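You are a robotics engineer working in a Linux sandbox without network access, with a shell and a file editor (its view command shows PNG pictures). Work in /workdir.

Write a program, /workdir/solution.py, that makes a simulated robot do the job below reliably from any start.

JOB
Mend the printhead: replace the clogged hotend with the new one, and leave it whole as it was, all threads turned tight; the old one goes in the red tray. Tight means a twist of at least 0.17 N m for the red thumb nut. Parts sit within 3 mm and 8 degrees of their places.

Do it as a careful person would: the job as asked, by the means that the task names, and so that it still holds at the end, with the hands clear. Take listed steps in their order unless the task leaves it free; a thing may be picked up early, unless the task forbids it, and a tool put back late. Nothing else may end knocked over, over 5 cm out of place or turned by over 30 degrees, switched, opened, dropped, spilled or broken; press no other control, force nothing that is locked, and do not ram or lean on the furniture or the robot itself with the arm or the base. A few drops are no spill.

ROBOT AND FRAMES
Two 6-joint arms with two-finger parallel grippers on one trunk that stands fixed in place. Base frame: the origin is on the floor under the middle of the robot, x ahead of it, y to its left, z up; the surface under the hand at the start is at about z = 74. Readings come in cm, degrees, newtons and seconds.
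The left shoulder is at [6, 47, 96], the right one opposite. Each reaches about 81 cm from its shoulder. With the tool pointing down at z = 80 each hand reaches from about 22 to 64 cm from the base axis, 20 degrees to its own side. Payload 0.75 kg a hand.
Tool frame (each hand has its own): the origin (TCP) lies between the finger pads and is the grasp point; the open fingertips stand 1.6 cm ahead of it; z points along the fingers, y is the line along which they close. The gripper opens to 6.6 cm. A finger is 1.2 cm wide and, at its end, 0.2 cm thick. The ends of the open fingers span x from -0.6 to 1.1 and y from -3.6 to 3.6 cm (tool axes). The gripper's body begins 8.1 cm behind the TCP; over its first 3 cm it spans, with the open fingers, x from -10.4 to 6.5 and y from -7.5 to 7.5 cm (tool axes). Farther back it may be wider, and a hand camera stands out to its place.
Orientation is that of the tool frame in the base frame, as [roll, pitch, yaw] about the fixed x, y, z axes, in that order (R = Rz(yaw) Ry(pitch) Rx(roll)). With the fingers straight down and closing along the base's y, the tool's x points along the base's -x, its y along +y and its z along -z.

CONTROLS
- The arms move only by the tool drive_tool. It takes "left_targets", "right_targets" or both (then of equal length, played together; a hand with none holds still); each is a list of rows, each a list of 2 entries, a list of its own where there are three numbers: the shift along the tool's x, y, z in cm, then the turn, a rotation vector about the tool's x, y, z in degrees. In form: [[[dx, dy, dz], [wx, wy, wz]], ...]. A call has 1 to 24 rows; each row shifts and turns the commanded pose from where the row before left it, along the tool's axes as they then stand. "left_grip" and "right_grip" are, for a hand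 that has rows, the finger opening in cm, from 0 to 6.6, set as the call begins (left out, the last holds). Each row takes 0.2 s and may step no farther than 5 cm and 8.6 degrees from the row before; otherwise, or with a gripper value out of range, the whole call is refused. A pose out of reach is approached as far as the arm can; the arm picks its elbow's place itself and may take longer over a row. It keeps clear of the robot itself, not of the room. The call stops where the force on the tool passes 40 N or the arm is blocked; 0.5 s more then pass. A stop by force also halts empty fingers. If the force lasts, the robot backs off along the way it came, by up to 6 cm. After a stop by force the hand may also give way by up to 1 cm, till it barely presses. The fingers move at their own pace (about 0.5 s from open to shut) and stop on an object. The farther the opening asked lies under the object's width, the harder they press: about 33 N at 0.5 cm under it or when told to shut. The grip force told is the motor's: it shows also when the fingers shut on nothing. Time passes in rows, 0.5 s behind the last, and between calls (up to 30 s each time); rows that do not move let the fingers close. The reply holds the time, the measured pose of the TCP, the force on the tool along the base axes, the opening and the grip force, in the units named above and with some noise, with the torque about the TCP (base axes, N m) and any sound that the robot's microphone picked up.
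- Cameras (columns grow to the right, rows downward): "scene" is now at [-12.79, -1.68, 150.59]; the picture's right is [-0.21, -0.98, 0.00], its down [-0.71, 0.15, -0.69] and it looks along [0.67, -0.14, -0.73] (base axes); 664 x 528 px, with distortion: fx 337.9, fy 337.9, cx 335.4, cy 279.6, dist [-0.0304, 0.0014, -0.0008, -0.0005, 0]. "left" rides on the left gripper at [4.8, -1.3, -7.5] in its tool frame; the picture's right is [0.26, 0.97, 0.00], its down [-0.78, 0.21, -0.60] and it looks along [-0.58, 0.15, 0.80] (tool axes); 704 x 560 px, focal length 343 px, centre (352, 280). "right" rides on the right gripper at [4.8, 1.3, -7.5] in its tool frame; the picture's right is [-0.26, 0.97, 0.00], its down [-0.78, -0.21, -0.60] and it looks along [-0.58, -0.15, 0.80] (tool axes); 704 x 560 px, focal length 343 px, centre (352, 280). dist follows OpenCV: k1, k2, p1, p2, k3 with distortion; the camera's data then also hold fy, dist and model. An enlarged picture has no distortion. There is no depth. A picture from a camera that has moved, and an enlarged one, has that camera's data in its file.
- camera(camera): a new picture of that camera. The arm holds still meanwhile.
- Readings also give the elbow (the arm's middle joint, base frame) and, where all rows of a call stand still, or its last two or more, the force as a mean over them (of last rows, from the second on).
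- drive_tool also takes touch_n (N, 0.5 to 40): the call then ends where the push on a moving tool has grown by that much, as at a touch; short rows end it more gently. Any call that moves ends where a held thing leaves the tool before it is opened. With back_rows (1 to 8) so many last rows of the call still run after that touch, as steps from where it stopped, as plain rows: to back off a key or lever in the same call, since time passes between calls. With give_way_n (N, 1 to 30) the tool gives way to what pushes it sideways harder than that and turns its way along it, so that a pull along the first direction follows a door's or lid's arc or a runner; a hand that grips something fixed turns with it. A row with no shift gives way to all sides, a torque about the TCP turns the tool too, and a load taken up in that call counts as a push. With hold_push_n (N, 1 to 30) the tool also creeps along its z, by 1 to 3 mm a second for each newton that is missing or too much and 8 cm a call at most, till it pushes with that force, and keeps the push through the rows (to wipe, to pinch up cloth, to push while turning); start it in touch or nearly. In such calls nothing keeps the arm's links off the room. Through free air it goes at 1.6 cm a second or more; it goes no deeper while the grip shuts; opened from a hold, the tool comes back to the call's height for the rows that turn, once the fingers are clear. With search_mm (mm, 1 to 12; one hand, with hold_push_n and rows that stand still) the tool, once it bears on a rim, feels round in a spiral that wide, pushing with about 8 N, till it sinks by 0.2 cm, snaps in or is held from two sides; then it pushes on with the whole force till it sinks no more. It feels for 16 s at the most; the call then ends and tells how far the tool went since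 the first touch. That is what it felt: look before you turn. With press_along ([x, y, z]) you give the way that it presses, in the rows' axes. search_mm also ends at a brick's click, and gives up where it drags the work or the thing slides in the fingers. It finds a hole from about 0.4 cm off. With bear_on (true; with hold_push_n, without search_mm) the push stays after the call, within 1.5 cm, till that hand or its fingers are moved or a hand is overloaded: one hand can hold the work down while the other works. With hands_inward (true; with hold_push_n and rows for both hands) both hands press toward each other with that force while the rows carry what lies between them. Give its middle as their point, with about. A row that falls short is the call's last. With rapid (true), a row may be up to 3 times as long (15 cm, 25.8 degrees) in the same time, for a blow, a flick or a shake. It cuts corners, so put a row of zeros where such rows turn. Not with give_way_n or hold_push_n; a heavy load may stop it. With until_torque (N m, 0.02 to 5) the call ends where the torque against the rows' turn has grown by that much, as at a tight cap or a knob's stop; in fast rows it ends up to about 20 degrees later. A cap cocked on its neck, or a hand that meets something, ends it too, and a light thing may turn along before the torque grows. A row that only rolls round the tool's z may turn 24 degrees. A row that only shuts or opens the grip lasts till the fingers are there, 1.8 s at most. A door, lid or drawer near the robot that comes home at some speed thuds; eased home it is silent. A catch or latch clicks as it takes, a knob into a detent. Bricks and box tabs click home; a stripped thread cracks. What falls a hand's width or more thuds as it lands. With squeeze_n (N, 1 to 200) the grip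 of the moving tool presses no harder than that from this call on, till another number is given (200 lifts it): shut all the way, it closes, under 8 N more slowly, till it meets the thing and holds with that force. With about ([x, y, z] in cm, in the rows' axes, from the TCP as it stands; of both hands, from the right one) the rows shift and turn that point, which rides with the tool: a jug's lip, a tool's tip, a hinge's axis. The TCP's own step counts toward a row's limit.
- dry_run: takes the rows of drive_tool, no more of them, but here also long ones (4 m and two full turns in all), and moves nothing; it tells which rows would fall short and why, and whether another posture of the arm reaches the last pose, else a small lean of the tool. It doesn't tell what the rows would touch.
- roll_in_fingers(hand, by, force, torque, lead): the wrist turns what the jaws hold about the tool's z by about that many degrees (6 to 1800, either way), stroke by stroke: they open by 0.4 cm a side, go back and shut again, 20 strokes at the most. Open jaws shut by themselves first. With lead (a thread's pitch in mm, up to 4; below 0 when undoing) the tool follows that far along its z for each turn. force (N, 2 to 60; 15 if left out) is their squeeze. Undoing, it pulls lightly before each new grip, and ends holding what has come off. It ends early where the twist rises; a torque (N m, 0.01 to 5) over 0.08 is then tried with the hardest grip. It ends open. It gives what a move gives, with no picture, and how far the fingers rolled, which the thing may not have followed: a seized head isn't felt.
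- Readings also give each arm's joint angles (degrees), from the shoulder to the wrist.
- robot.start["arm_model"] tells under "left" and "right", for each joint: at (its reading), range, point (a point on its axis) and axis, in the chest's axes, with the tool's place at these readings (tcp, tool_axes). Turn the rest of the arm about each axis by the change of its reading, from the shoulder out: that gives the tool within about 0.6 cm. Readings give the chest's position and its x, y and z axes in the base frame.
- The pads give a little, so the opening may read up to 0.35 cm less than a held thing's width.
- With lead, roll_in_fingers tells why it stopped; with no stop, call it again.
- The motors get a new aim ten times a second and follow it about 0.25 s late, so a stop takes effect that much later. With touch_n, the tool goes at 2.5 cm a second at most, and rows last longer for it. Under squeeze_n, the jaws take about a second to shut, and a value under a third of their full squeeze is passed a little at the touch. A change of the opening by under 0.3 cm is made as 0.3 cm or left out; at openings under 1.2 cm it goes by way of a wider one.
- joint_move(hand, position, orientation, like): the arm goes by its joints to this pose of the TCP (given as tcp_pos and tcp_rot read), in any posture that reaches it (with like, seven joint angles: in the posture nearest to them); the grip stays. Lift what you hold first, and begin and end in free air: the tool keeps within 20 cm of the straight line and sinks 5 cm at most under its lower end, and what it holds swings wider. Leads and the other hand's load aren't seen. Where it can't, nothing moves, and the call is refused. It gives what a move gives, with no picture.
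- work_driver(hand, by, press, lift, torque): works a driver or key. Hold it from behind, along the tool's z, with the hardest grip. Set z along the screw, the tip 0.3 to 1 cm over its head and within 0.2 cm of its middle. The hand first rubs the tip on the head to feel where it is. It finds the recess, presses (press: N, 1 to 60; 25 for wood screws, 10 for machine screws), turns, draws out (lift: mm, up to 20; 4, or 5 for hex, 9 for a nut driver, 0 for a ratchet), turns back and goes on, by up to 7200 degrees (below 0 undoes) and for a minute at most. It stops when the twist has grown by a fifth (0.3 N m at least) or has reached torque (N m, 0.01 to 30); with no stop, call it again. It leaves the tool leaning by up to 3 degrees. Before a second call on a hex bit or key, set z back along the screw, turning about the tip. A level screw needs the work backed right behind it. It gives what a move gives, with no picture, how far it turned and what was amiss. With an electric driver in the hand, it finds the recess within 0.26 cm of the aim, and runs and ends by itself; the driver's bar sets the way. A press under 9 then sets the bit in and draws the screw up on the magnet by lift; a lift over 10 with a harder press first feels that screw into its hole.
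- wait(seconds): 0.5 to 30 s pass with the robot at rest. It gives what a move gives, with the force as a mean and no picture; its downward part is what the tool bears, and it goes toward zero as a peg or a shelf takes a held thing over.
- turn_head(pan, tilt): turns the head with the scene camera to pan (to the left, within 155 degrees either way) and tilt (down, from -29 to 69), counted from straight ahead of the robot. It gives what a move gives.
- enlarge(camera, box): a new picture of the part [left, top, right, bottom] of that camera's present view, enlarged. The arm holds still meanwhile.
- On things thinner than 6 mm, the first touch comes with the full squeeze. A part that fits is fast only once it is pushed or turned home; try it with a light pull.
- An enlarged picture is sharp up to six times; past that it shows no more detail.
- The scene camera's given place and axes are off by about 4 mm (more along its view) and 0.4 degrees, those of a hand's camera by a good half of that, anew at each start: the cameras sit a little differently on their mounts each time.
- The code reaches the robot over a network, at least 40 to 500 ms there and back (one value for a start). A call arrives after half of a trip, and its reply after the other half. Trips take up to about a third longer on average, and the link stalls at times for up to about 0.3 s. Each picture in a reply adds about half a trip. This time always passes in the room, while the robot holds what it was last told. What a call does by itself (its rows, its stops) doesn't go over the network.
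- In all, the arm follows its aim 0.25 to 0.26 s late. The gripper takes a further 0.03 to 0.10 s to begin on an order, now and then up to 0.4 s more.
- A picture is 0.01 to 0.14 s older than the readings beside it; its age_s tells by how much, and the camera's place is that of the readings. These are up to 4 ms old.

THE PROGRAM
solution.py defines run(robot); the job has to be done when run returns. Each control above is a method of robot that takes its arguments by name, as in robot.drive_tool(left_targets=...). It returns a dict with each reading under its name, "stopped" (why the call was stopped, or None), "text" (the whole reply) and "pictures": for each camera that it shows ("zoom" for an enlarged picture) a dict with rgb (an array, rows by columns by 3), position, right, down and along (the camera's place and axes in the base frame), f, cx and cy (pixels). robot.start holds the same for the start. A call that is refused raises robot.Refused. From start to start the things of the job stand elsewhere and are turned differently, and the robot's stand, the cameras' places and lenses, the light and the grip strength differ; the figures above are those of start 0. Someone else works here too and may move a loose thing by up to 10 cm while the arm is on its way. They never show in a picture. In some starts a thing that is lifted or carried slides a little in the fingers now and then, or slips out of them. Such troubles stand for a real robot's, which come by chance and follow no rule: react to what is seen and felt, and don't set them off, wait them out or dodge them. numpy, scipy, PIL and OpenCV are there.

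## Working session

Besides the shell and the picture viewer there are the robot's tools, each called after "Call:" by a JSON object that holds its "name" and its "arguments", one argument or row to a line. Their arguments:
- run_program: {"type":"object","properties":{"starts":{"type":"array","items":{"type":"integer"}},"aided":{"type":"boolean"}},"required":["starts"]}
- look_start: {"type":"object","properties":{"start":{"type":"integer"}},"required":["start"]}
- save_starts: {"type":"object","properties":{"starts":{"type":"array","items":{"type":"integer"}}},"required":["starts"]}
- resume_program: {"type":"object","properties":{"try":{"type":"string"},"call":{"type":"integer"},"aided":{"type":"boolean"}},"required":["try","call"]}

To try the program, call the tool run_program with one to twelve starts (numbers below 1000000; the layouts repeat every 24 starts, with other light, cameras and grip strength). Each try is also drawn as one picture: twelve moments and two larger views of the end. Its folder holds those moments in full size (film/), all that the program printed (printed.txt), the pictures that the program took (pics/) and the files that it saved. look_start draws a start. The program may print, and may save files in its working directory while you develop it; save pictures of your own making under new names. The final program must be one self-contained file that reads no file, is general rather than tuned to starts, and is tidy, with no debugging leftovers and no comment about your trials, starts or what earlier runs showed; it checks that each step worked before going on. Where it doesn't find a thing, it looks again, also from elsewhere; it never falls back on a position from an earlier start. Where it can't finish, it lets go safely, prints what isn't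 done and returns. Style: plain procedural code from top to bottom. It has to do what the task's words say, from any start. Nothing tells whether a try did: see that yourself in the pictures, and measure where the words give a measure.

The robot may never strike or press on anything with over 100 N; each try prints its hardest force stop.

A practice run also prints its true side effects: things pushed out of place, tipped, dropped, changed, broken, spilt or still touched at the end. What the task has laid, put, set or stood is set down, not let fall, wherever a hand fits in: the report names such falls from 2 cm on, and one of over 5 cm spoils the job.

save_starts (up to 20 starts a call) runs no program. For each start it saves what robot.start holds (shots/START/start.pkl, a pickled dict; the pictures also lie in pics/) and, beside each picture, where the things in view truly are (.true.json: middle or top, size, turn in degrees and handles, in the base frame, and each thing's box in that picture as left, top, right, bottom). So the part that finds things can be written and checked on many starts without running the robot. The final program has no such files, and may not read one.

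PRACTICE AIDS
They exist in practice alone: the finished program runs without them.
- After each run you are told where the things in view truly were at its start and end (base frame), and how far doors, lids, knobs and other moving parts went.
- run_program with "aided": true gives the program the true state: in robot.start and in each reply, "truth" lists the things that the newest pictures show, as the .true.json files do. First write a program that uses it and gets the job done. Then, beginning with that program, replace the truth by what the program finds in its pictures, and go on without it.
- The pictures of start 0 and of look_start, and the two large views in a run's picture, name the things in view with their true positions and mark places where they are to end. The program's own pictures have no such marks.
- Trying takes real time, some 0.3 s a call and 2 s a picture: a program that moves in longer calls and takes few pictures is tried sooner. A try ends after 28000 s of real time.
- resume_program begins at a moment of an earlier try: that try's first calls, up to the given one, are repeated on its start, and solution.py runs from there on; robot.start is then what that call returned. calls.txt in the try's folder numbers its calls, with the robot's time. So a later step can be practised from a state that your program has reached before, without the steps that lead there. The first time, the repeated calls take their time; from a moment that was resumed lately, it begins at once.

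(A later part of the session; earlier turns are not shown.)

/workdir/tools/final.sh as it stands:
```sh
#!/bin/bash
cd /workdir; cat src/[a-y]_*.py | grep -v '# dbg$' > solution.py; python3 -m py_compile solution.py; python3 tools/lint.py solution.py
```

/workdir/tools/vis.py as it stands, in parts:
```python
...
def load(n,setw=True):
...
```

```bash
cd /workdir && grep -n -E "new hotend|MISHAP|checkpoint|\[p0" runs/042_start108/log.txt | sed -e 's/  */ /g' | awk '/step7/{f=1} f{print} /step8/{exit}' | cut -c1-190; python3 - <<'E'
import pickle,glob
last=None
for f in sorted(glob.glob('runs/042_start108/p*.pkl')):
    d=pickle.load(open(f,'rb'))
    t=d['truth']
    if not t: continue
    for x in t:
        if 'new' in str(x.get('name','')) and x!=last:
            last=x; print(f[-8:], {k:v for k,v in x.items() if k not in('box','name','boxes')})
E
```

```text
475: 216 377.2 == checkpoint step7 cpu 20 put the old hotend in the tray
482: 220 385.8 [p050]
483: 220 385.8 guess new hotend [44.42 12.12 77.4 ] -129.70 0.00 0.00 0.00
484: 220 385.8 guess new hotend [53.94 33.98 75.44] -148.85 1.79 0.93 0.63
485: 220 385.8 guess new hotend [54.03 33.97 75.32] -149.68 5.34 0.93 0.68
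486: 220 385.8 guess new hotend [55.12 32.35 74.86] 20.60 0.60 0.73 0.16
487: 220 385.8 guess new hotend [53.87 33.98 75.53] -148.03 13.83 0.93 0.79
488: 220 385.8 guess new hotend [53.88 33.98 75.51] -148.08 13.79 0.93 0.79
489: 220 385.8 guess new hotend [55.08 32.34 74.94] 21.01 17.77 0.74 0.20
490: 220 385.8 guess new hotend [53.99 33.97 75.37] -149.36 15.94 0.93 0.63
491: 220 385.8 guess new hotend [54. 33.97 75.36] -149.59 17.02 0.93 0.62
492: 220 385.8 guess new hotend [55.07 32.34 74.95] 20.80 17.22 0.73 0.18
493: 220 385.8 guess new hotend [53.86 33.98 75.56] -147.87 32.76 0.93 0.71
494: 220 385.8 guess new hotend [53.85 33.99 75.62] -149.07 23.10 0.91 0.79
495: 220 385.8 guess new hotend [54.95 32.58 75.32] 39.41 29.87 0.71 0.16
496: 220 385.8 guess new hotend [54. 33.96 75.37] -149.55 31.55 0.93 0.68
497: 220 385.8 guess new hotend [54.01 33.96 75.35] -149.93 31.52 0.93 0.67
498: 220 385.8 guess new hotend [55.39 32.45 74.85] 41.03 29.67 0.74 0.20
499: 220 385.8 guess new hotend [53.91 33.98 75.46] -33.97 90.76 0.93 0.71
500: 220 385.8 guess new hotend [53.97 33.97 75.38] -59.02 90.00 0.94 0.75
501: 220 385.8 guess new hotend [55.3 32.4 74.65] -107.92 91.36 0.75 0.18
502: 220 385.8 guess new hotend [53.9 33.98 75.48] 153.12 89.06 0.93 0.75
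503: 220 385.8 guess new hotend [53.95 33.97 75.41] 129.19 89.66 0.94 0.76
504: 220 385.8 guess new hotend [55.33 32.4 74.58] 55.39 88.24 0.75 0.19
505: 220 385.8 measure new hotend table 0.82 innov [ 0. -0. 0. 0.04 -0.22 0.03] [53.87 33.98 75.53]
506: 220 385.8 hold new hotend left 2.10 0.76 lean 9.03 4.59 [44.42 12.12 77.4 ] tilt 13.61 0.00
509: 222 390.7 [p051]
510: 222 390.7 measure new hotend table 0.88 innov [ 0.05 -0.02 0.23 -0.95 1.4 -0.29] [53.77 33.94 75.74]
513: 224 392.5 [p052]
514: 224 392.5 measure new hotend table 0.90 innov [-0. 0.04 -0.04 -0.06 -0.4 0.03] [53.81 33.91 75.7 ]
531: 234 403.8 [p053]
532: 234 403.8 measure new hotend left 0.94 innov [ 0.04 -0.05 0.01 0.14 1.33 0.24] [53.77 33.91 78.99]
536: 236 408.6 MISHAP the new hotend slipped out of the fingers Traceback (most recent call last):
550:<run_path>.Mishap: the new hotend slipped out of the fingers
560: 244 417.5 [p054]
619: 247 421.8 [p055]
620: 247 421.8 guess new hotend [44.26 12.25 77.38] -130.04 0.04 0.00 0.11
621: 247 421.8 guess new hotend [47.76 21.52 75.09] -102.93 0.30 0.84 0.77
622: 247 421.8 guess new hotend [47.82 21.74 75.05] -115.42 0.05 0.73 0.57
623: 247 421.8 guess new hotend [49.71 21.23 75.08] 80.64 0.02 0.68 0.32
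624: 247 421.8 guess new hotend [47.72 21.54 75.09] -103.61 16.97 0.83 0.74
625: 247 421.8 guess new hotend [47.65 21.79 75.03] -114.67 16.98 0.69 0.57
626: 247 421.8 guess new hotend [49.54 21.14 75.05] 79.37 16.98 0.67 0.46
627: 247 421.8 guess new hotend [47.71 21.53 75.09] -103.71 16.98 0.80 0.80
628: 247 421.8 guess new hotend [48. 21.61 75.07] -116.59 16.99 0.71 0.48
629: 247 421.8 guess new hotend [49.54 21.14 75.06] 80.00 16.99 0.67 0.55
630: 247 421.8 guess new hotend [47.64 21.51 75.17] -103.46 29.99 0.82 0.77
631: 247 421.8 guess new hotend [47.8 21.69 75.14] -116.25 29.94 0.73 0.63
632: 247 421.8 guess new hotend [49.55 21.11 75.14] 79.07 29.99 0.68 0.43
633: 247 421.8 guess new hotend [47.62 21.49 75.17] -102.97 29.97 0.81 0.83
634: 247 421.8 guess new hotend [47.75 21.75 75.13] -115.87 30.01 0.70 0.57
635: 247 421.8 guess new hotend [49.49 21.14 75.14] 79.29 30.01 0.67 0.42
636: 247 421.8 guess new hotend [47.71 21.48 75.09] 30.77 90.06 0.83 0.77
637: 247 421.8 guess new hotend [47.78 21.84 75.05] -7.39 90.02 0.69 0.61
638: 247 421.8 guess new hotend [49.56 21.23 75.06] 17.22 89.96 0.66 0.42
639: 247 421.8 guess new hotend [47.68 21.47 75.08] -132.46 89.95 0.82 0.81
640: 247 421.8 guess new hotend [47.81 21.72 75.05] 167.86 89.98 0.72 0.46
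641: 247 421.8 guess new hotend [49.64 21.22 75.07] -169.50 90.02 0.67 0.56
644: 249 426.6 [p056]
645: 249 426.6 guess new hotend [44.42 12.12 77.4 ] -129.70 0.00 0.00 0.00
646: 249 426.6 guess new hotend [47.98 21.61 75.09] -106.06 1.69 0.96 0.83
647: 249 426.6 guess new hotend [49.72 21.21 74.98] 81.88 0.84 0.73 0.18
648: 249 426.6 guess new hotend [47.94 21.81 75.19] -115.54 1.69 0.77 0.34
649: 249 426.6 guess new hotend [48.02 21.6 75.01] -106.06 17.57 0.96 0.49
650: 249 426.6 guess new hotend [49.95 21.17 74.88] 82.38 16.93 0.73 0.19
651: 249 426.6 guess new hotend [47.74 21.76 75.42] -109.09 15.08 0.91 0.46
652: 249 426.6 guess new hotend [48.14 21.55 74.81] -105.92 11.64 0.95 0.62
653: 249 426.6 guess new hotend [49.81 21.19 75.05] 82.28 16.94 0.71 0.19
654: 249 426.6 guess new hotend [47.99 21.75 75.12] -112.07 17.41 0.82 0.39
655: 249 426.6 guess new hotend [48.26 21.52 74.66] -104.47 28.97 0.94 0.49
656: 249 426.6 guess new hotend [50.01 21.15 74.79] 82.69 29.77 0.74 0.17
657: 249 426.6 guess new hotend [47.78 21.84 75.37] -112.59 28.49 0.77 0.31
658: 249 426.6 guess new hotend [48.2 21.55 74.81] -105.91 29.24 0.93 0.50
659: 249 426.6 guess new hotend [50.12 21.11 74.64] 81.90 30.27 0.76 0.19
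660: 249 426.6 guess new hotend [47.85 21.77 75.31] -110.73 28.40 0.82 0.34
661: 249 426.6 guess new hotend [48.02 21.59 74.96] -43.56 89.00 0.96 0.61
662: 249 426.6 guess new hotend [50. 21.16 74.81] 11.72 89.85 0.73 0.19
663: 249 426.6 guess new hotend [48.04 21.87 75.17] 109.14 91.49 0.77 0.24
664: 249 426.6 guess new hotend [48. 21.6 75. ] 137.20 90.84 0.95 0.62
665: 249 426.6 guess new hotend [50.13 21.11 74.63] -124.44 90.15 0.75 0.20
666: 249 426.6 guess new hotend [48.05 21.86 75.09] -133.89 89.15 0.78 0.25
667: 249 426.6 measure new hotend table 0.83 innov [ 0. -0. -0. -0.02 -0.43 0.02] [47.98 21.61 75.09]
668: 249 426.6 hold new hotend left 2.10 0.04 lean 2.12 0.00 [44.42 12.12 77.4 ] tilt 2.12 0.00
675: 253 432.3 [p057]
676: 253 432.3 measure new hotend table 0.92 innov [ 0.05 -0.01 0.02 -0.54 -0.42 0.21] [47.95 21.56 75.11]
679: 255 433.7 [p058]
680: 255 433.7 measure new hotend table 0.92 innov [ 0.01 -0.04 0.02 0.09 -0.04 0.02] [47.91 21.56 75.13]
691: 262 442.1 [p059]
692: 262 442.1 measure new hotend left 0.88 innov [-0. -0.01 -0. 1.35 -0.41 -0.34] [47.98 21.55 78.34]
697: 265 446.6 [p060]
699: 265 446.6 measure new hotend left 0.80 innov [ 0. 0. 0. -1.13 -0.52 0.28] ('home', [0.16, -0.05, 5.34, -1.29, -0.38, -0.17])
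700: 265 446.6 == checkpoint over new hotend cpu 29 
705: 268 450.4 [p061]
707: 268 450.4 measure new hotend left 0.82 innov [-0. 0.01 0. -0.55 1.38 -0.12] ('home', [-0.02, 0.02, 1.58, -0.18, 1.33, 0.3])
720: 275 460.4 [p062]
722: 275 460.4 measure new hotend left 0.75 innov [ 0. -0.01 -0.01 1.49 1.07 0.27] ('home', [0.04, 0.03, 0.12, 1.64, 0.99, 0.52])
726: 278 464.3 [p063]
728: 278 464.3 measure new hotend printhead 0.72 innov [-0.01 -0.06 -0.13 0.24 -3.31 -0.39] ('home', [0.04, -0.03, -0.02, 1.89, -2.31, 0.08])
729: 278 464.3 == checkpoint step8 cpu 31 fit the new hotend
p001.pkl {'centre': [53.3, 34.0, 75.7], 'size': [2.2, 6.1, 2.2], 'yaw': -148.0, 'tilt': 15, 'foot_top_z': [74.3, 77.0]}
p032.pkl {'centre': [53.3, 34.0, 75.7], 'size': [2.2, 6.1, 2.2], 'yaw': -148.0, 'tilt': 15, 'foot_top_z': [74.4, 77.1]}
p053.pkl {'centre': [53.3, 34.0, 79.0], 'size': [2.2, 6.1, 2.2], 'yaw': -148.0, 'tilt': 16, 'foot_top_z': [77.6, 80.3]}
p054.pkl {'centre': [47.6, 21.7, 75.1], 'size': [2.2, 6.1, 2.2], 'yaw': 74.0, 'tilt': 177, 'foot_top_z': [73.9, 76.3]}
p059.pkl {'centre': [47.6, 21.7, 78.3], 'size': [2.2, 6.1, 2.2], 'yaw': 75.0, 'tilt': 177, 'foot_top_z': [77.2, 79.5]}
p060.pkl {'centre': [44.0, 12.1, 82.7], 'size': [2.2, 6.1, 2.2], 'yaw': 50.0, 'tilt': 179, 'foot_top_z': [81.6, 83.9]}
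p061.pkl {'centre': [44.2, 12.2, 79.0], 'size': [2.2, 6.1, 2.2], 'yaw': 51.0, 'tilt': 179, 'foot_top_z': [77.8, 80.1]}
p062.pkl {'centre': [44.1, 12.2, 77.5], 'size': [2.2, 6.1, 2.2], 'yaw': 51.0, 'tilt': 176, 'foot_top_z': [76.2, 78.9]}
p063.pkl {'centre': [44.1, 12.2, 77.4], 'size': [2.2, 6.1, 2.2], 'yaw': 51.0, 'tilt': 180, 'foot_top_z': [76.3, 78.5]}
p068.pkl {'centre': [44.1, 12.3, 77.4], 'size': [2.2, 6.1, 2.2], 'yaw': 50.0, 'tilt': 180, 'foot_top_z': [76.3, 78.5]}
p070.pkl {'centre': [44.2, 12.3, 77.4], 'size': [2.2, 6.1, 2.2], 'yaw': 50.0, 'tilt': 180, 'foot_top_z': [76.3, 78.5]}
p077.pkl {'centre': [44.2, 12.6, 77.4], 'size': [2.2, 6.1, 2.2], 'yaw': 52.0, 'tilt': 180, 'foot_top_z': [76.3, 78.5]}
p082.pkl {'centre': [44.3, 12.6, 77.4], 'size': [2.2, 6.1, 2.2], 'yaw': 52.0, 'tilt': 180, 'foot_top_z': [76.3, 78.5]}
p089.pkl {'centre': [44.1, 12.6, 77.4], 'size': [2.2, 6.1, 2.2], 'yaw': 50.0, 'tilt': 180, 'foot_top_z': [76.3, 78.5]}
p093.pkl {'centre': [44.0, 12.5, 77.4], 'size': [2.2, 6.1, 2.2], 'yaw': 50.0, 'tilt': 180, 'foot_top_z': [76.3, 78.5]}
p094.pkl {'centre': [44.0, 12.5, 77.4], 'size': [2.2, 6.1, 2.2], 'yaw': 49.0, 'tilt': 180, 'foot_top_z': [76.3, 78.5]}
p095.pkl {'centre': [44.0, 12.5, 77.4], 'size': [2.2, 6.1, 2.2], 'yaw': 50.0, 'tilt': 180, 'foot_top_z': [76.3, 78.5]}
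```

```bash
cd /workdir && python3 - <<'E'
import pickle,cv2,numpy as np
ims=[]
for n in (51,52,53,57,58,59):
    d=pickle.load(open('runs/042_start108/p%03d.pkl'%n,'rb'))
    im=cv2.imdecode(d['pic']['png'],1)[:,:,::-1].copy()
    cv2.putText(im,'p%d'%n,(10,30),0,1,(0,255,0),2)
    ims.append(cv2.resize(im,(660,525)))
cv2.imwrite('view/a.png',np.vstack([np.hstack(ims[:3]),np.hstack(ims[3:])]))
E
```

```text
(no output)
```

View /workdir/view/a.png

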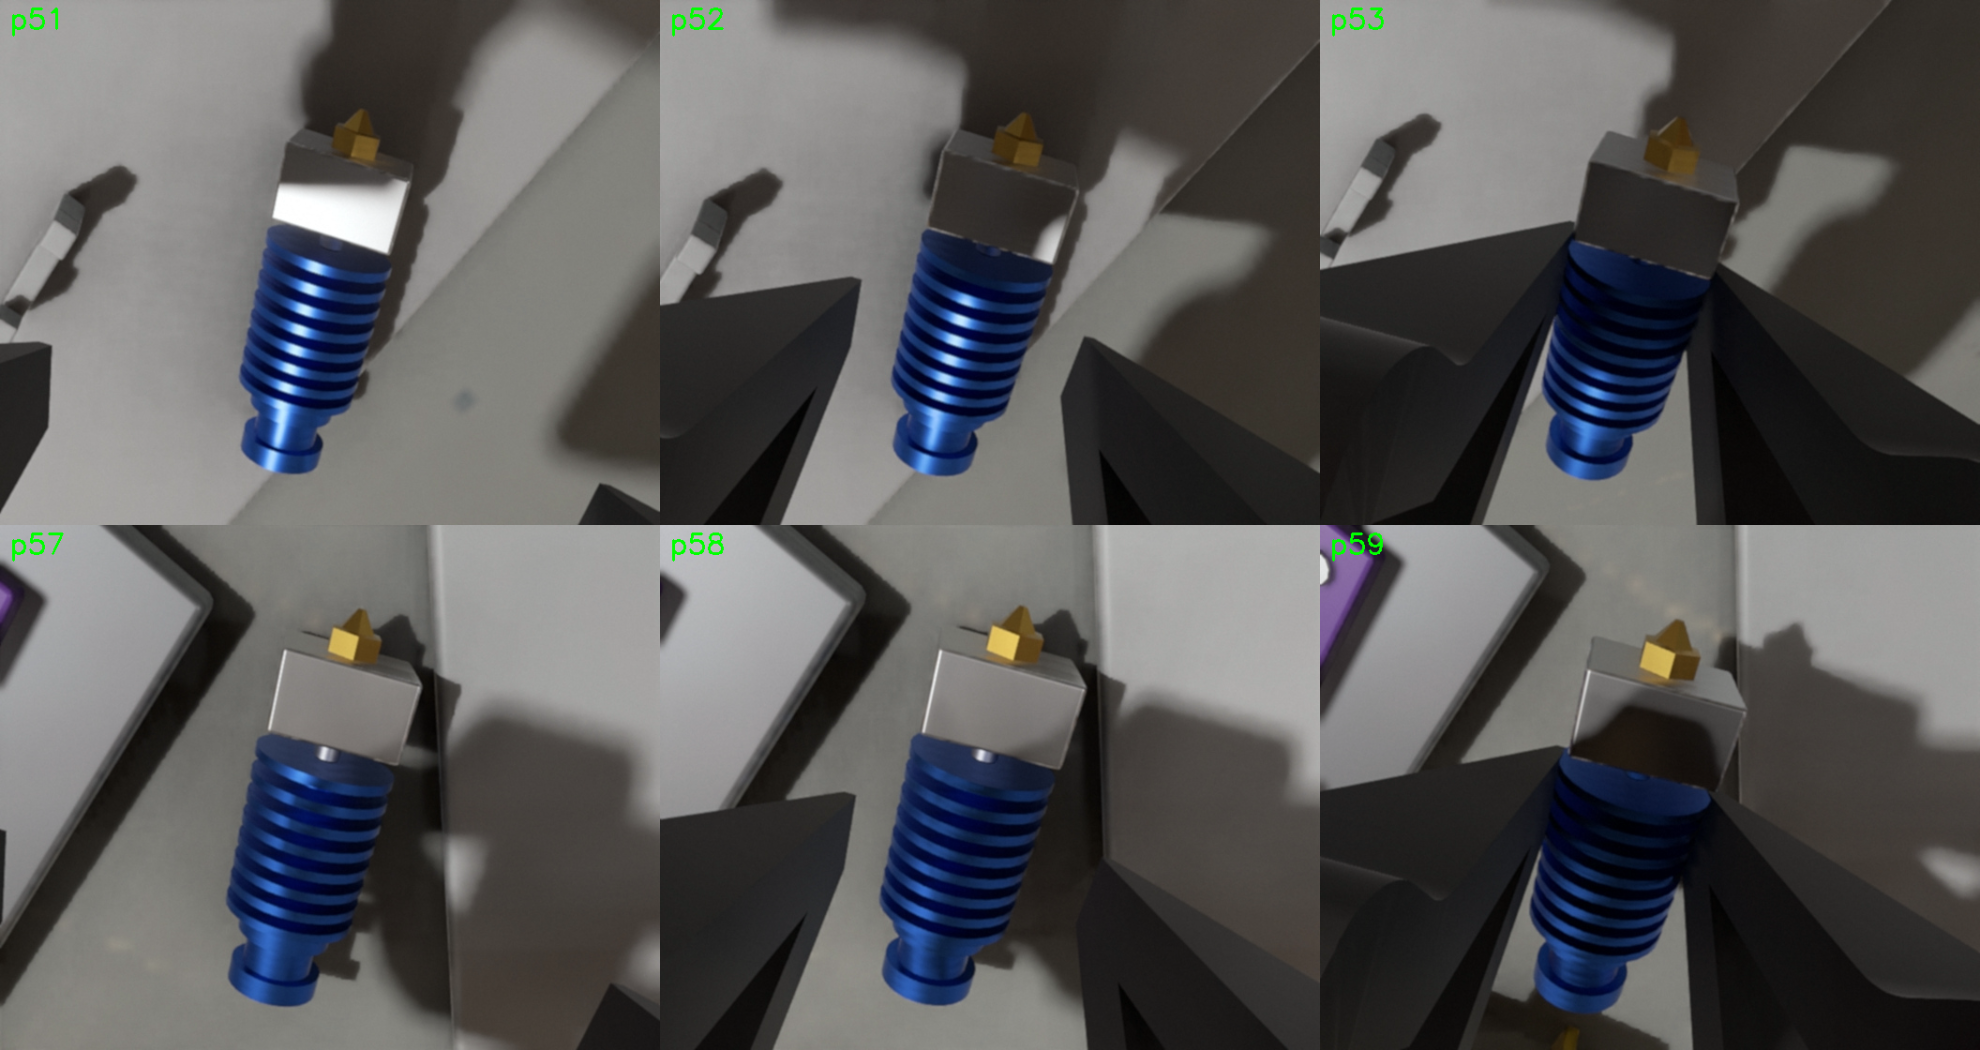

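```bash
cd /workdir && tools/final.sh && cp solution.py old/final_3.py && rm -rf old/src_043 && cp -r src old/src_043 && wc -l solution.py && grep -n -E "dbg|log\(|pickle|open\(|truth|checkpoint" solution.py
```

```text
unused top []
1820 lines
1819 solution.py
1071:    shade = np.log(sample(pic["smooth"], project(pic, seen)) ** 2 + 0.03)
```

Call:
{"name": "run_program", "arguments": {
  "starts": [111,112,113,114,115,116,117,118,119,120,121,122]
}}

```text
start 111: the program ran to its end; ended at 771 s after 483 calls; force stops 0; side effects: none; picture: runs/043_start111/film.png
truly, at the start (base frame, cm): printhead middle [32.9, 3.2, 77.1], turned -83.0 degrees; new hotend middle [46.6, 14.2, 75.2], turned 57.0 degrees; fan cover middle [32.7, 3.2, 78.1], turned -83.0 degrees; red thumb nut middle [33.9, 6.5, 80.6], turned -83.0 degrees; red thumb nut middle [34.6, 0.3, 80.6], turned -83.0 degrees; clogged hotend middle [31.9, 3.1, 77.4], turned -83.0 degrees; red tray top [43.9, -12.9, 74.4], turned -90.0 degrees; red tray middle [43.9, -12.9, 75.2], turned -90.0 degrees; spares board middle [39.1, 30.9, 75.1], turned -90.0 degrees; printhead leaflet middle [73.3, 2.9, 87.3], turned -107.0 degrees
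truly, at the end (base frame, cm): printhead middle [32.8, 3.5, 77.1], turned -82.0 degrees; new hotend middle [31.9, 3.4, 77.4], turned -82.0 degrees; fan cover middle [32.7, 3.5, 78.1], turned -82.0 degrees; red thumb nut middle [33.7, 6.8, 80.6], turned 104.0 degrees; red thumb nut middle [34.6, 0.6, 80.6], turned 73.0 degrees; clogged hotend middle [44.0, -13.0, 75.5], turned -104.0 degrees; red tray top [43.9, -12.9, 74.4], turned -90.0 degrees; spares board middle [39.2, 30.9, 75.1], turned -90.0 degrees; red tray middle [43.9, -12.9, 75.2], turned -90.0 degrees; orange t-shirt middle [61.1, -57.2, 77.6], its own corners (two of the hem, then the upper outer ends) [[61.6, -65.1, 74.5], [60.7, -57.9, 74.5], [70.9, -52.2, 74.5], [53.4, -62.7, 74.5]], the middle of its top edge [63.4, -48.8, 74.9], 21% lying open; laundry bin middle [62.0, -57.5, 78.2], turned 0.0 degrees
Trying again: the second nut is not where it was.
The printhead is mended.

start 112: the program ran to its end; ended at 859 s after 516 calls; force stops 0; side effects: none; picture: runs/043_start112/film.png
truly, at the start (base frame, cm): printhead middle [42.3, 6.1, 77.1], turned -66.0 degrees; new hotend middle [37.2, 31.8, 75.7], turned 26.0 degrees; fan cover middle [42.2, 6.0, 78.1], turned -66.0 degrees; red thumb nut middle [42.3, 9.5, 80.6], turned -66.0 degrees; red thumb nut middle [44.9, 3.8, 80.6], turned -66.0 degrees; clogged hotend middle [41.4, 5.7, 77.4], turned -66.0 degrees; red tray top [51.5, -17.8, 74.4], turned -65.0 degrees; spares board middle [38.1, 32.6, 75.1], turned -89.0 degrees; red tray middle [51.5, -17.8, 75.2], turned -65.0 degrees
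truly, at the end (base frame, cm): printhead middle [40.4, 7.5, 77.1], turned -64.0 degrees; new hotend middle [39.5, 7.1, 77.4], turned -64.0 degrees; fan cover middle [40.3, 7.4, 78.1], turned -64.0 degrees; red thumb nut middle [40.3, 10.9, 80.6], turned 125.0 degrees; red thumb nut middle [43.0, 5.3, 80.6], turned 99.0 degrees; clogged hotend middle [51.8, -17.4, 75.5], turned -139.0 degrees; red tray top [51.5, -17.8, 74.4], turned -65.0 degrees; spares board middle [38.1, 32.6, 75.1], turned -89.0 degrees; red tray middle [51.5, -17.8, 75.2], turned -65.0 degrees
Trying again: the new hotend is not where it was.
The printhead is mended.

start 113: the program ran to its end; ended at 840 s after 486 calls; force stops 0; side effects: none; picture: runs/043_start113/film.png
truly, at the start (base frame, cm): printhead middle [40.9, -0.7, 77.1], turned -73.0 degrees; new hotend middle [39.2, 24.6, 75.7], turned 42.0 degrees; fan cover middle [40.8, -0.8, 78.1], turned -73.0 degrees; red thumb nut middle [41.4, 2.6, 80.6], turned -73.0 degrees; red thumb nut middle [43.2, -3.3, 80.6], turned -73.0 degrees; clogged hotend middle [40.0, -1.0, 77.4], turned -73.0 degrees; red tray top [51.2, -18.3, 74.4], turned -95.0 degrees; spares board middle [44.2, 29.2, 75.1], turned -80.0 degrees; red tray middle [51.2, -18.3, 75.2], turned -95.0 degrees
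truly, at the end (base frame, cm): printhead middle [41.2, -1.2, 77.1], turned -74.0 degrees; new hotend middle [40.3, -1.5, 77.4], turned -74.0 degrees; fan cover middle [41.1, -1.2, 78.1], turned -74.0 degrees; red thumb nut middle [41.7, 2.1, 80.6], turned 113.0 degrees; red thumb nut middle [43.4, -3.8, 80.6], turned 91.0 degrees; clogged hotend middle [51.3, -18.5, 75.5], turned -95.0 degrees; red tray top [51.2, -18.3, 74.4], turned -95.0 degrees; spares board middle [44.2, 29.2, 75.1], turned -80.0 degrees; red tray middle [51.2, -18.3, 75.2], turned -95.0 degrees
The printhead is mended.

start 114: the program ran to its end; ended at 719 s after 492 calls; force stops 0; side effects: none; picture: runs/043_start114/film.png
truly, at the start (base frame, cm): printhead middle [45.4, 6.4, 77.1], turned -77.0 degrees; new hotend middle [46.5, 29.2, 75.7], turned 124.0 degrees; fan cover middle [45.2, 6.4, 78.1], turned -77.0 degrees; red thumb nut middle [46.1, 9.8, 80.6], turned -77.0 degrees; red thumb nut middle [47.4, 3.7, 80.6], turned -77.0 degrees; clogged hotend middle [44.4, 6.2, 77.4], turned -77.0 degrees; red tray top [42.6, -11.3, 74.4], turned -109.0 degrees; spares board middle [39.6, 37.1, 75.1], turned -96.0 degrees; red tray middle [42.6, -11.3, 75.2], turned -109.0 degrees
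truly, at the end (base frame, cm): printhead middle [44.9, 6.3, 77.1], turned -77.0 degrees; new hotend middle [44.0, 6.1, 77.4], turned -76.0 degrees; fan cover middle [44.8, 6.3, 78.1], turned -77.0 degrees; red thumb nut middle [45.6, 9.6, 80.6], turned 120.0 degrees; red thumb nut middle [47.0, 3.6, 80.6], turned 110.0 degrees; clogged hotend middle [42.1, -8.8, 75.5], turned -155.0 degrees; red tray top [42.6, -11.3, 74.4], turned -109.0 degrees; spares board middle [39.6, 37.1, 75.1], turned -96.0 degrees; orange t-shirt middle [61.1, -47.2, 77.6], its own corners (two of the hem, then the upper outer ends) [[61.6, -55.1, 74.5], [60.7, -47.9, 74.5], [70.9, -42.2, 74.5], [53.4, -52.7, 74.5]], the middle of its top edge [63.4, -38.8, 74.9], 21% lying open; laundry bin middle [62.0, -47.5, 78.2], turned 0.0 degrees; red tray middle [42.6, -11.3, 75.2], turned -109.0 degrees
The printhead is mended.

start 115: the program ran to its end; ended at 941 s after 532 calls; force stops 0; side effects: none; picture: runs/043_start115/film.png
truly, at the start (base frame, cm): printhead middle [46.3, 8.0, 77.1], turned -96.0 degrees; new hotend middle [47.8, 35.0, 75.7], turned -151.0 degrees; fan cover middle [46.2, 8.1, 78.1], turned -96.0 degrees; red thumb nut middle [48.0, 11.0, 80.6], turned -96.0 degrees; red thumb nut middle [47.4, 4.8, 80.6], turned -96.0 degrees; clogged hotend middle [45.4, 8.1, 77.4], turned -96.0 degrees; red tray top [46.3, -13.2, 74.4], turned -64.0 degrees; red tray middle [46.3, -13.2, 75.2], turned -64.0 degrees; spares board middle [44.1, 36.1, 75.1], turned -77.0 degrees
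truly, at the end (base frame, cm): printhead middle [44.3, 9.6, 77.1], turned -98.0 degrees; new hotend middle [43.4, 9.7, 77.4], turned -98.0 degrees; fan cover middle [44.2, 9.5, 78.1], turned -97.0 degrees; red thumb nut middle [46.1, 12.5, 80.6], turned 96.0 degrees; red thumb nut middle [45.3, 6.3, 80.6], turned 110.0 degrees; clogged hotend middle [46.4, -13.1, 75.5], turned 131.0 degrees; red tray top [46.3, -13.2, 74.4], turned -64.0 degrees; spares board middle [44.1, 36.1, 75.1], turned -77.0 degrees; red tray middle [46.3, -13.2, 75.2], turned -64.0 degrees
The printhead is mended.

start 116: the program ran to its end; ended at 823 s after 515 calls; force stops 0; side effects: none; picture: runs/043_start116/film.png
truly, at the start (base frame, cm): printhead middle [37.6, 8.5, 77.1], turned -110.0 degrees; new hotend middle [51.0, 26.8, 75.7], turned 29.0 degrees; fan cover middle [37.5, 8.5, 78.1], turned -110.0 degrees; red thumb nut middle [40.0, 10.9, 80.6], turned -110.0 degrees; red thumb nut middle [37.8, 5.1, 80.6], turned -110.0 degrees; clogged hotend middle [36.7, 8.8, 77.4], turned -110.0 degrees; red tray top [44.8, -12.9, 74.4], turned -125.0 degrees; spares board middle [43.9, 35.5, 75.1], turned -89.0 degrees; red tray middle [44.8, -12.9, 75.2], turned -125.0 degrees; printhead leaflet middle [76.8, 16.6, 87.3], turned -95.0 degrees
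truly, at the end (base frame, cm): printhead middle [37.4, 8.6, 77.1], turned -108.0 degrees; new hotend middle [36.5, 8.9, 77.4], turned -108.0 degrees; fan cover middle [37.3, 8.6, 78.1], turned -108.0 degrees; red thumb nut middle [39.7, 11.1, 80.6], turned 94.0 degrees; red thumb nut middle [37.7, 5.3, 80.6], turned 69.0 degrees; clogged hotend middle [45.0, -12.6, 75.5], turned -125.0 degrees; red tray top [44.8, -12.9, 74.4], turned -125.0 degrees; spares board middle [44.0, 35.5, 75.1], turned -89.0 degrees; red tray middle [44.8, -12.9, 75.2], turned -125.0 degrees
Trying again: the new hotend is not where it was.
The printhead is mended.

start 117: the program ran to its end; ended at 876 s after 596 calls; force stops 0; side effects: none; picture: runs/043_start117/film.png
truly, at the start (base frame, cm): printhead middle [51.3, 8.2, 77.1], turned -92.0 degrees; new hotend middle [45.6, 38.1, 75.7], turned 121.0 degrees; fan cover middle [51.1, 8.2, 78.1], turned -92.0 degrees; red thumb nut middle [52.8, 11.2, 80.6], turned -92.0 degrees; red thumb nut middle [52.5, 5.1, 80.6], turned -92.0 degrees; clogged hotend middle [50.3, 8.2, 77.4], turned -92.0 degrees; red tray top [43.7, -15.0, 74.4], turned -99.0 degrees; red tray middle [43.7, -15.0, 75.2], turned -99.0 degrees; spares board middle [45.3, 36.4, 75.1], turned -109.0 degrees; printhead leaflet middle [72.6, 9.5, 87.3], turned -87.0 degrees; orange t-shirt middle [61.1, -47.2, 77.6], its own corners (two of the hem, then the upper outer ends) [[61.5, -55.1, 74.5], [60.7, -47.9, 74.5], [70.9, -42.3, 74.5], [53.4, -52.7, 74.5]], the middle of its top edge [63.3, -38.8, 74.9], 21% lying open
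truly, at the end (base frame, cm): printhead middle [50.7, 7.4, 77.1], turned -93.0 degrees; new hotend middle [49.7, 7.4, 77.4], turned -93.0 degrees; fan cover middle [50.5, 7.4, 78.1], turned -93.0 degrees; red thumb nut middle [52.3, 10.4, 80.6], turned 60.0 degrees; red thumb nut middle [51.9, 4.2, 80.6], turned 81.0 degrees; clogged hotend middle [43.5, -14.8, 75.5], turned -54.0 degrees; red tray top [43.7, -15.0, 74.4], turned -99.0 degrees; spares board middle [45.3, 36.4, 75.1], turned -109.0 degrees; orange t-shirt middle [61.1, -47.2, 77.6], its own corners (two of the hem, then the upper outer ends) [[61.5, -55.1, 74.5], [60.7, -47.9, 74.5], [70.9, -42.3, 74.5], [53.4, -52.7, 74.5]], the middle of its top edge [63.3, -38.8, 74.9], 21% lying open; red tray middle [43.7, -15.0, 75.2], turned -99.0 degrees; laundry bin middle [62.0, -47.5, 78.2], turned 0.0 degrees
Trying again: the cover slipped out of the fingers.
Trying again: the first nut is not where it was.
The printhead is mended.

start 118: the program ran to its end; ended at 803 s after 538 calls; force stops 0; side effects: none; picture: runs/043_start118/film.png
truly, at the start (base frame, cm): printhead middle [44.6, -3.2, 77.1], turned -69.0 degrees; new hotend middle [44.3, 19.4, 75.7], turned -80.0 degrees; fan cover middle [44.5, -3.3, 78.1], turned -69.0 degrees; red thumb nut middle [44.8, 0.2, 80.6], turned -69.0 degrees; red thumb nut middle [47.0, -5.6, 80.6], turned -69.0 degrees; clogged hotend middle [43.7, -3.6, 77.4], turned -69.0 degrees; red tray top [46.1, -26.1, 74.4], turned -58.0 degrees; red tray middle [46.1, -26.1, 75.2], turned -58.0 degrees; spares board middle [40.5, 22.9, 75.1], turned -93.0 degrees
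truly, at the end (base frame, cm): printhead middle [44.0, -3.5, 77.1], turned -72.0 degrees; new hotend middle [43.1, -3.9, 77.4], turned -72.0 degrees; fan cover middle [43.8, -3.5, 78.1], turned -72.0 degrees; red thumb nut middle [44.3, -0.2, 80.6], turned 102.0 degrees; red thumb nut middle [46.3, -6.0, 80.6], turned 96.0 degrees; clogged hotend middle [46.1, -25.8, 75.5], turned -89.0 degrees; red tray top [46.1, -26.1, 74.4], turned -58.0 degrees; spares board middle [40.4, 22.9, 75.1], turned -93.0 degrees; red tray middle [46.1, -26.1, 75.2], turned -58.0 degrees
The printhead is mended.

start 119: the program ran to its end; ended at 873 s after 455 calls; force stops 0; side effects: none; picture: runs/043_start119/film.png
truly, at the start (base frame, cm): printhead middle [40.0, -0.1, 77.1], turned -89.0 degrees; new hotend middle [32.3, 14.4, 75.7], turned -39.0 degrees; fan cover middle [39.8, -0.1, 78.1], turned -89.0 degrees; red thumb nut middle [41.3, 3.0, 80.6], turned -89.0 degrees; red thumb nut middle [41.5, -3.2, 80.6], turned -89.0 degrees; clogged hotend middle [39.1, -0.1, 77.4], turned -89.0 degrees; red tray top [47.1, -20.8, 74.4], turned -76.0 degrees; spares board middle [39.8, 27.9, 75.1], turned -93.0 degrees; red tray middle [47.1, -20.8, 75.2], turned -76.0 degrees; printhead leaflet middle [74.4, 10.6, 87.3], turned -84.0 degrees
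truly, at the end (base frame, cm): printhead middle [39.6, 0.0, 77.1], turned -89.0 degrees; new hotend middle [38.6, -0.1, 77.4], turned -89.0 degrees; fan cover middle [39.5, 0.0, 78.1], turned -89.0 degrees; red thumb nut middle [40.9, 3.1, 80.6], turned 97.0 degrees; red thumb nut middle [41.0, -3.1, 80.6], turned 79.0 degrees; clogged hotend middle [46.9, -20.9, 75.5], turned -106.0 degrees; red tray top [47.1, -20.8, 74.4], turned -76.0 degrees; spares board middle [39.9, 27.9, 75.1], turned -93.0 degrees; red tray middle [47.1, -20.8, 75.2], turned -76.0 degrees
The printhead is mended.

start 120: the program ran to its end; ended at 686 s after 497 calls; force stops 0; side effects: none; picture: runs/043_start120/film.png
truly, at the start (base frame, cm): printhead middle [53.2, 10.1, 77.1], turned -52.0 degrees; new hotend middle [48.5, 25.2, 75.7], turned -143.0 degrees; fan cover middle [53.1, 10.0, 78.1], turned -52.0 degrees; red thumb nut middle [52.4, 13.4, 80.6], turned -52.0 degrees; red thumb nut middle [56.2, 8.5, 80.6], turned -52.0 degrees; clogged hotend middle [52.4, 9.5, 77.4], turned -52.0 degrees; red tray top [40.4, -12.3, 74.4], turned -59.0 degrees; red tray middle [40.4, -12.3, 75.2], turned -59.0 degrees; spares board middle [43.9, 37.8, 75.1], turned -78.0 degrees; printhead leaflet middle [75.0, 1.7, 87.3], turned -85.0 degrees
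truly, at the end (base frame, cm): printhead middle [52.9, 9.5, 77.1], turned -52.0 degrees; new hotend middle [52.2, 8.9, 77.4], turned -50.0 degrees; fan cover middle [52.9, 9.5, 78.1], turned -52.0 degrees; red thumb nut middle [52.1, 12.9, 80.6], turned 142.0 degrees; red thumb nut middle [55.9, 8.0, 80.6], turned 149.0 degrees; clogged hotend middle [40.7, -12.3, 75.5], turned -147.0 degrees; red tray top [40.4, -12.3, 74.4], turned -59.0 degrees; spares board middle [44.0, 37.8, 75.1], turned -78.0 degrees; orange t-shirt middle [61.1, -47.2, 77.6], its own corners (two of the hem, then the upper outer ends) [[61.6, -55.1, 74.5], [60.7, -47.9, 74.5], [70.9, -42.2, 74.5], [53.4, -52.7, 74.5]], the middle of its top edge [63.4, -38.8, 74.9], 21% lying open; red tray middle [40.4, -12.3, 75.2], turned -59.0 degrees; laundry bin middle [62.0, -47.5, 78.2], turned 0.0 degrees
The printhead is mended.

start 121: the program ran to its end; ended at 701 s after 480 calls; force stops 0; side effects: none; picture: runs/043_start121/film.png
truly, at the start (base frame, cm): printhead middle [38.2, 3.9, 77.1], turned -51.0 degrees; new hotend middle [36.0, 35.4, 75.7], turned 39.0 degrees; fan cover middle [38.1, 3.9, 78.1], turned -51.0 degrees; red thumb nut middle [37.4, 7.2, 80.6], turned -51.0 degrees; red thumb nut middle [41.3, 2.4, 80.6], turned -51.0 degrees; clogged hotend middle [37.5, 3.4, 77.4], turned -51.0 degrees; red tray top [44.9, -19.3, 74.4], turned -56.0 degrees; spares board middle [36.3, 33.9, 75.1], turned -101.0 degrees; red tray middle [44.9, -19.3, 75.2], turned -56.0 degrees
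truly, at the end (base frame, cm): printhead middle [38.3, 4.2, 77.1], turned -50.0 degrees; new hotend middle [37.6, 3.6, 77.4], turned -50.0 degrees; fan cover middle [38.2, 4.1, 78.1], turned -50.0 degrees; red thumb nut middle [37.4, 7.5, 80.6], turned 111.0 degrees; red thumb nut middle [41.3, 2.7, 80.6], turned 144.0 degrees; clogged hotend middle [44.8, -19.1, 75.5], turned -71.0 degrees; red tray top [44.9, -19.3, 74.4], turned -56.0 degrees; spares board middle [36.3, 33.9, 75.1], turned -101.0 degrees; red tray middle [44.9, -19.3, 75.2], turned -56.0 degrees; orange t-shirt middle [61.1, -52.2, 77.6], its own corners (two of the hem, then the upper outer ends) [[61.5, -60.1, 74.5], [60.7, -52.9, 74.5], [70.9, -47.3, 74.5], [53.4, -57.7, 74.5]], the middle of its top edge [63.3, -43.8, 74.9], 21% lying open; laundry bin middle [62.0, -52.5, 78.2], turned 0.0 degrees
The printhead is mended.

start 122: the program ran to its end; ended at 686 s after 500 calls; force stops 0; side effects: none; picture: runs/043_start122/film.png
truly, at the start (base frame, cm): printhead middle [49.2, 7.7, 77.1], turned -100.0 degrees; new hotend middle [35.9, 32.3, 75.7], turned -106.0 degrees; fan cover middle [49.0, 7.7, 78.1], turned -100.0 degrees; red thumb nut middle [51.1, 10.5, 80.6], turned -100.0 degrees; red thumb nut middle [50.0, 4.4, 80.6], turned -100.0 degrees; clogged hotend middle [48.2, 7.8, 77.4], turned -100.0 degrees; red tray top [46.9, -12.1, 74.4], turned -83.0 degrees; red tray middle [46.9, -12.1, 75.2], turned -83.0 degrees; spares board middle [37.8, 37.3, 75.1], turned -87.0 degrees; printhead leaflet middle [70.6, 0.1, 87.3], turned -94.0 degrees
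truly, at the end (base frame, cm): printhead middle [48.8, 8.1, 77.1], turned -98.0 degrees; new hotend middle [47.9, 8.2, 77.4], turned -98.0 degrees; fan cover middle [48.7, 8.0, 78.1], turned -98.0 degrees; red thumb nut middle [50.7, 10.9, 80.6], turned 97.0 degrees; red thumb nut middle [49.8, 4.8, 80.6], turned 94.0 degrees; clogged hotend middle [45.6, -9.6, 75.5], turned -129.0 degrees; red tray top [46.8, -12.1, 74.4], turned -83.0 degrees; spares board middle [37.8, 37.3, 75.1], turned -87.0 degrees; orange t-shirt middle [61.1, -52.2, 77.6], its own corners (two of the hem, then the upper outer ends) [[61.5, -60.1, 74.5], [60.7, -52.9, 74.5], [70.9, -47.3, 74.5], [53.4, -57.7, 74.5]], the middle of its top edge [63.3, -43.8, 74.9], 21% lying open; laundry bin middle [62.0, -52.5, 78.2], turned 0.0 degrees
The printhead is mended.
```

View /workdir/runs/043_start117/film.png

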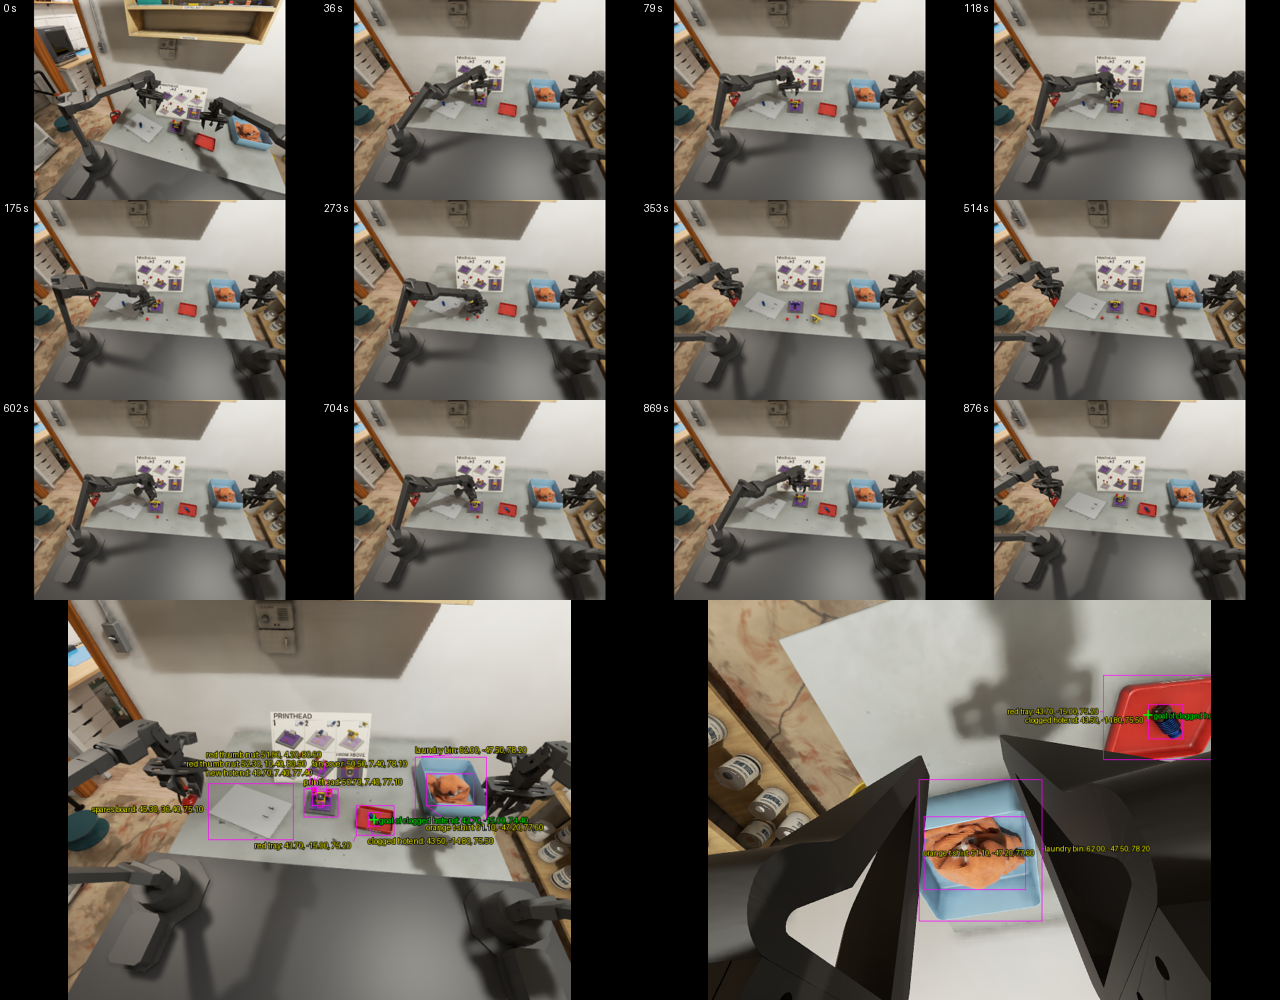

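```bash
cd /workdir; ls runs/043_start117 runs/043_start117/film; ls runs/043_start117/pics | tail -8; tail -5 runs/043_start117/calls.txt | cut -c1-300
```

```text
runs/043_start117:
calls.txt
film
film.png
pics
printed.txt
solution.py

runs/043_start117/film:
00_0s.png
01_36s.png
02_79s.png
03_118s.png
04_175s.png
05_273s.png
06_353s.png
07_514s.png
08_602s.png
09_704s.png
10_869s.png
11_876s.png
645_scene.json
645_scene.png
646_zoom.json
646_zoom.png
648_scene.json
648_scene.png
649_zoom.json
649_zoom.png
592 874.1 s camera
593 874.4 s enlarge
594 875.8 s turn_head
595 876.0 s camera
596 876.2 s enlarge
```

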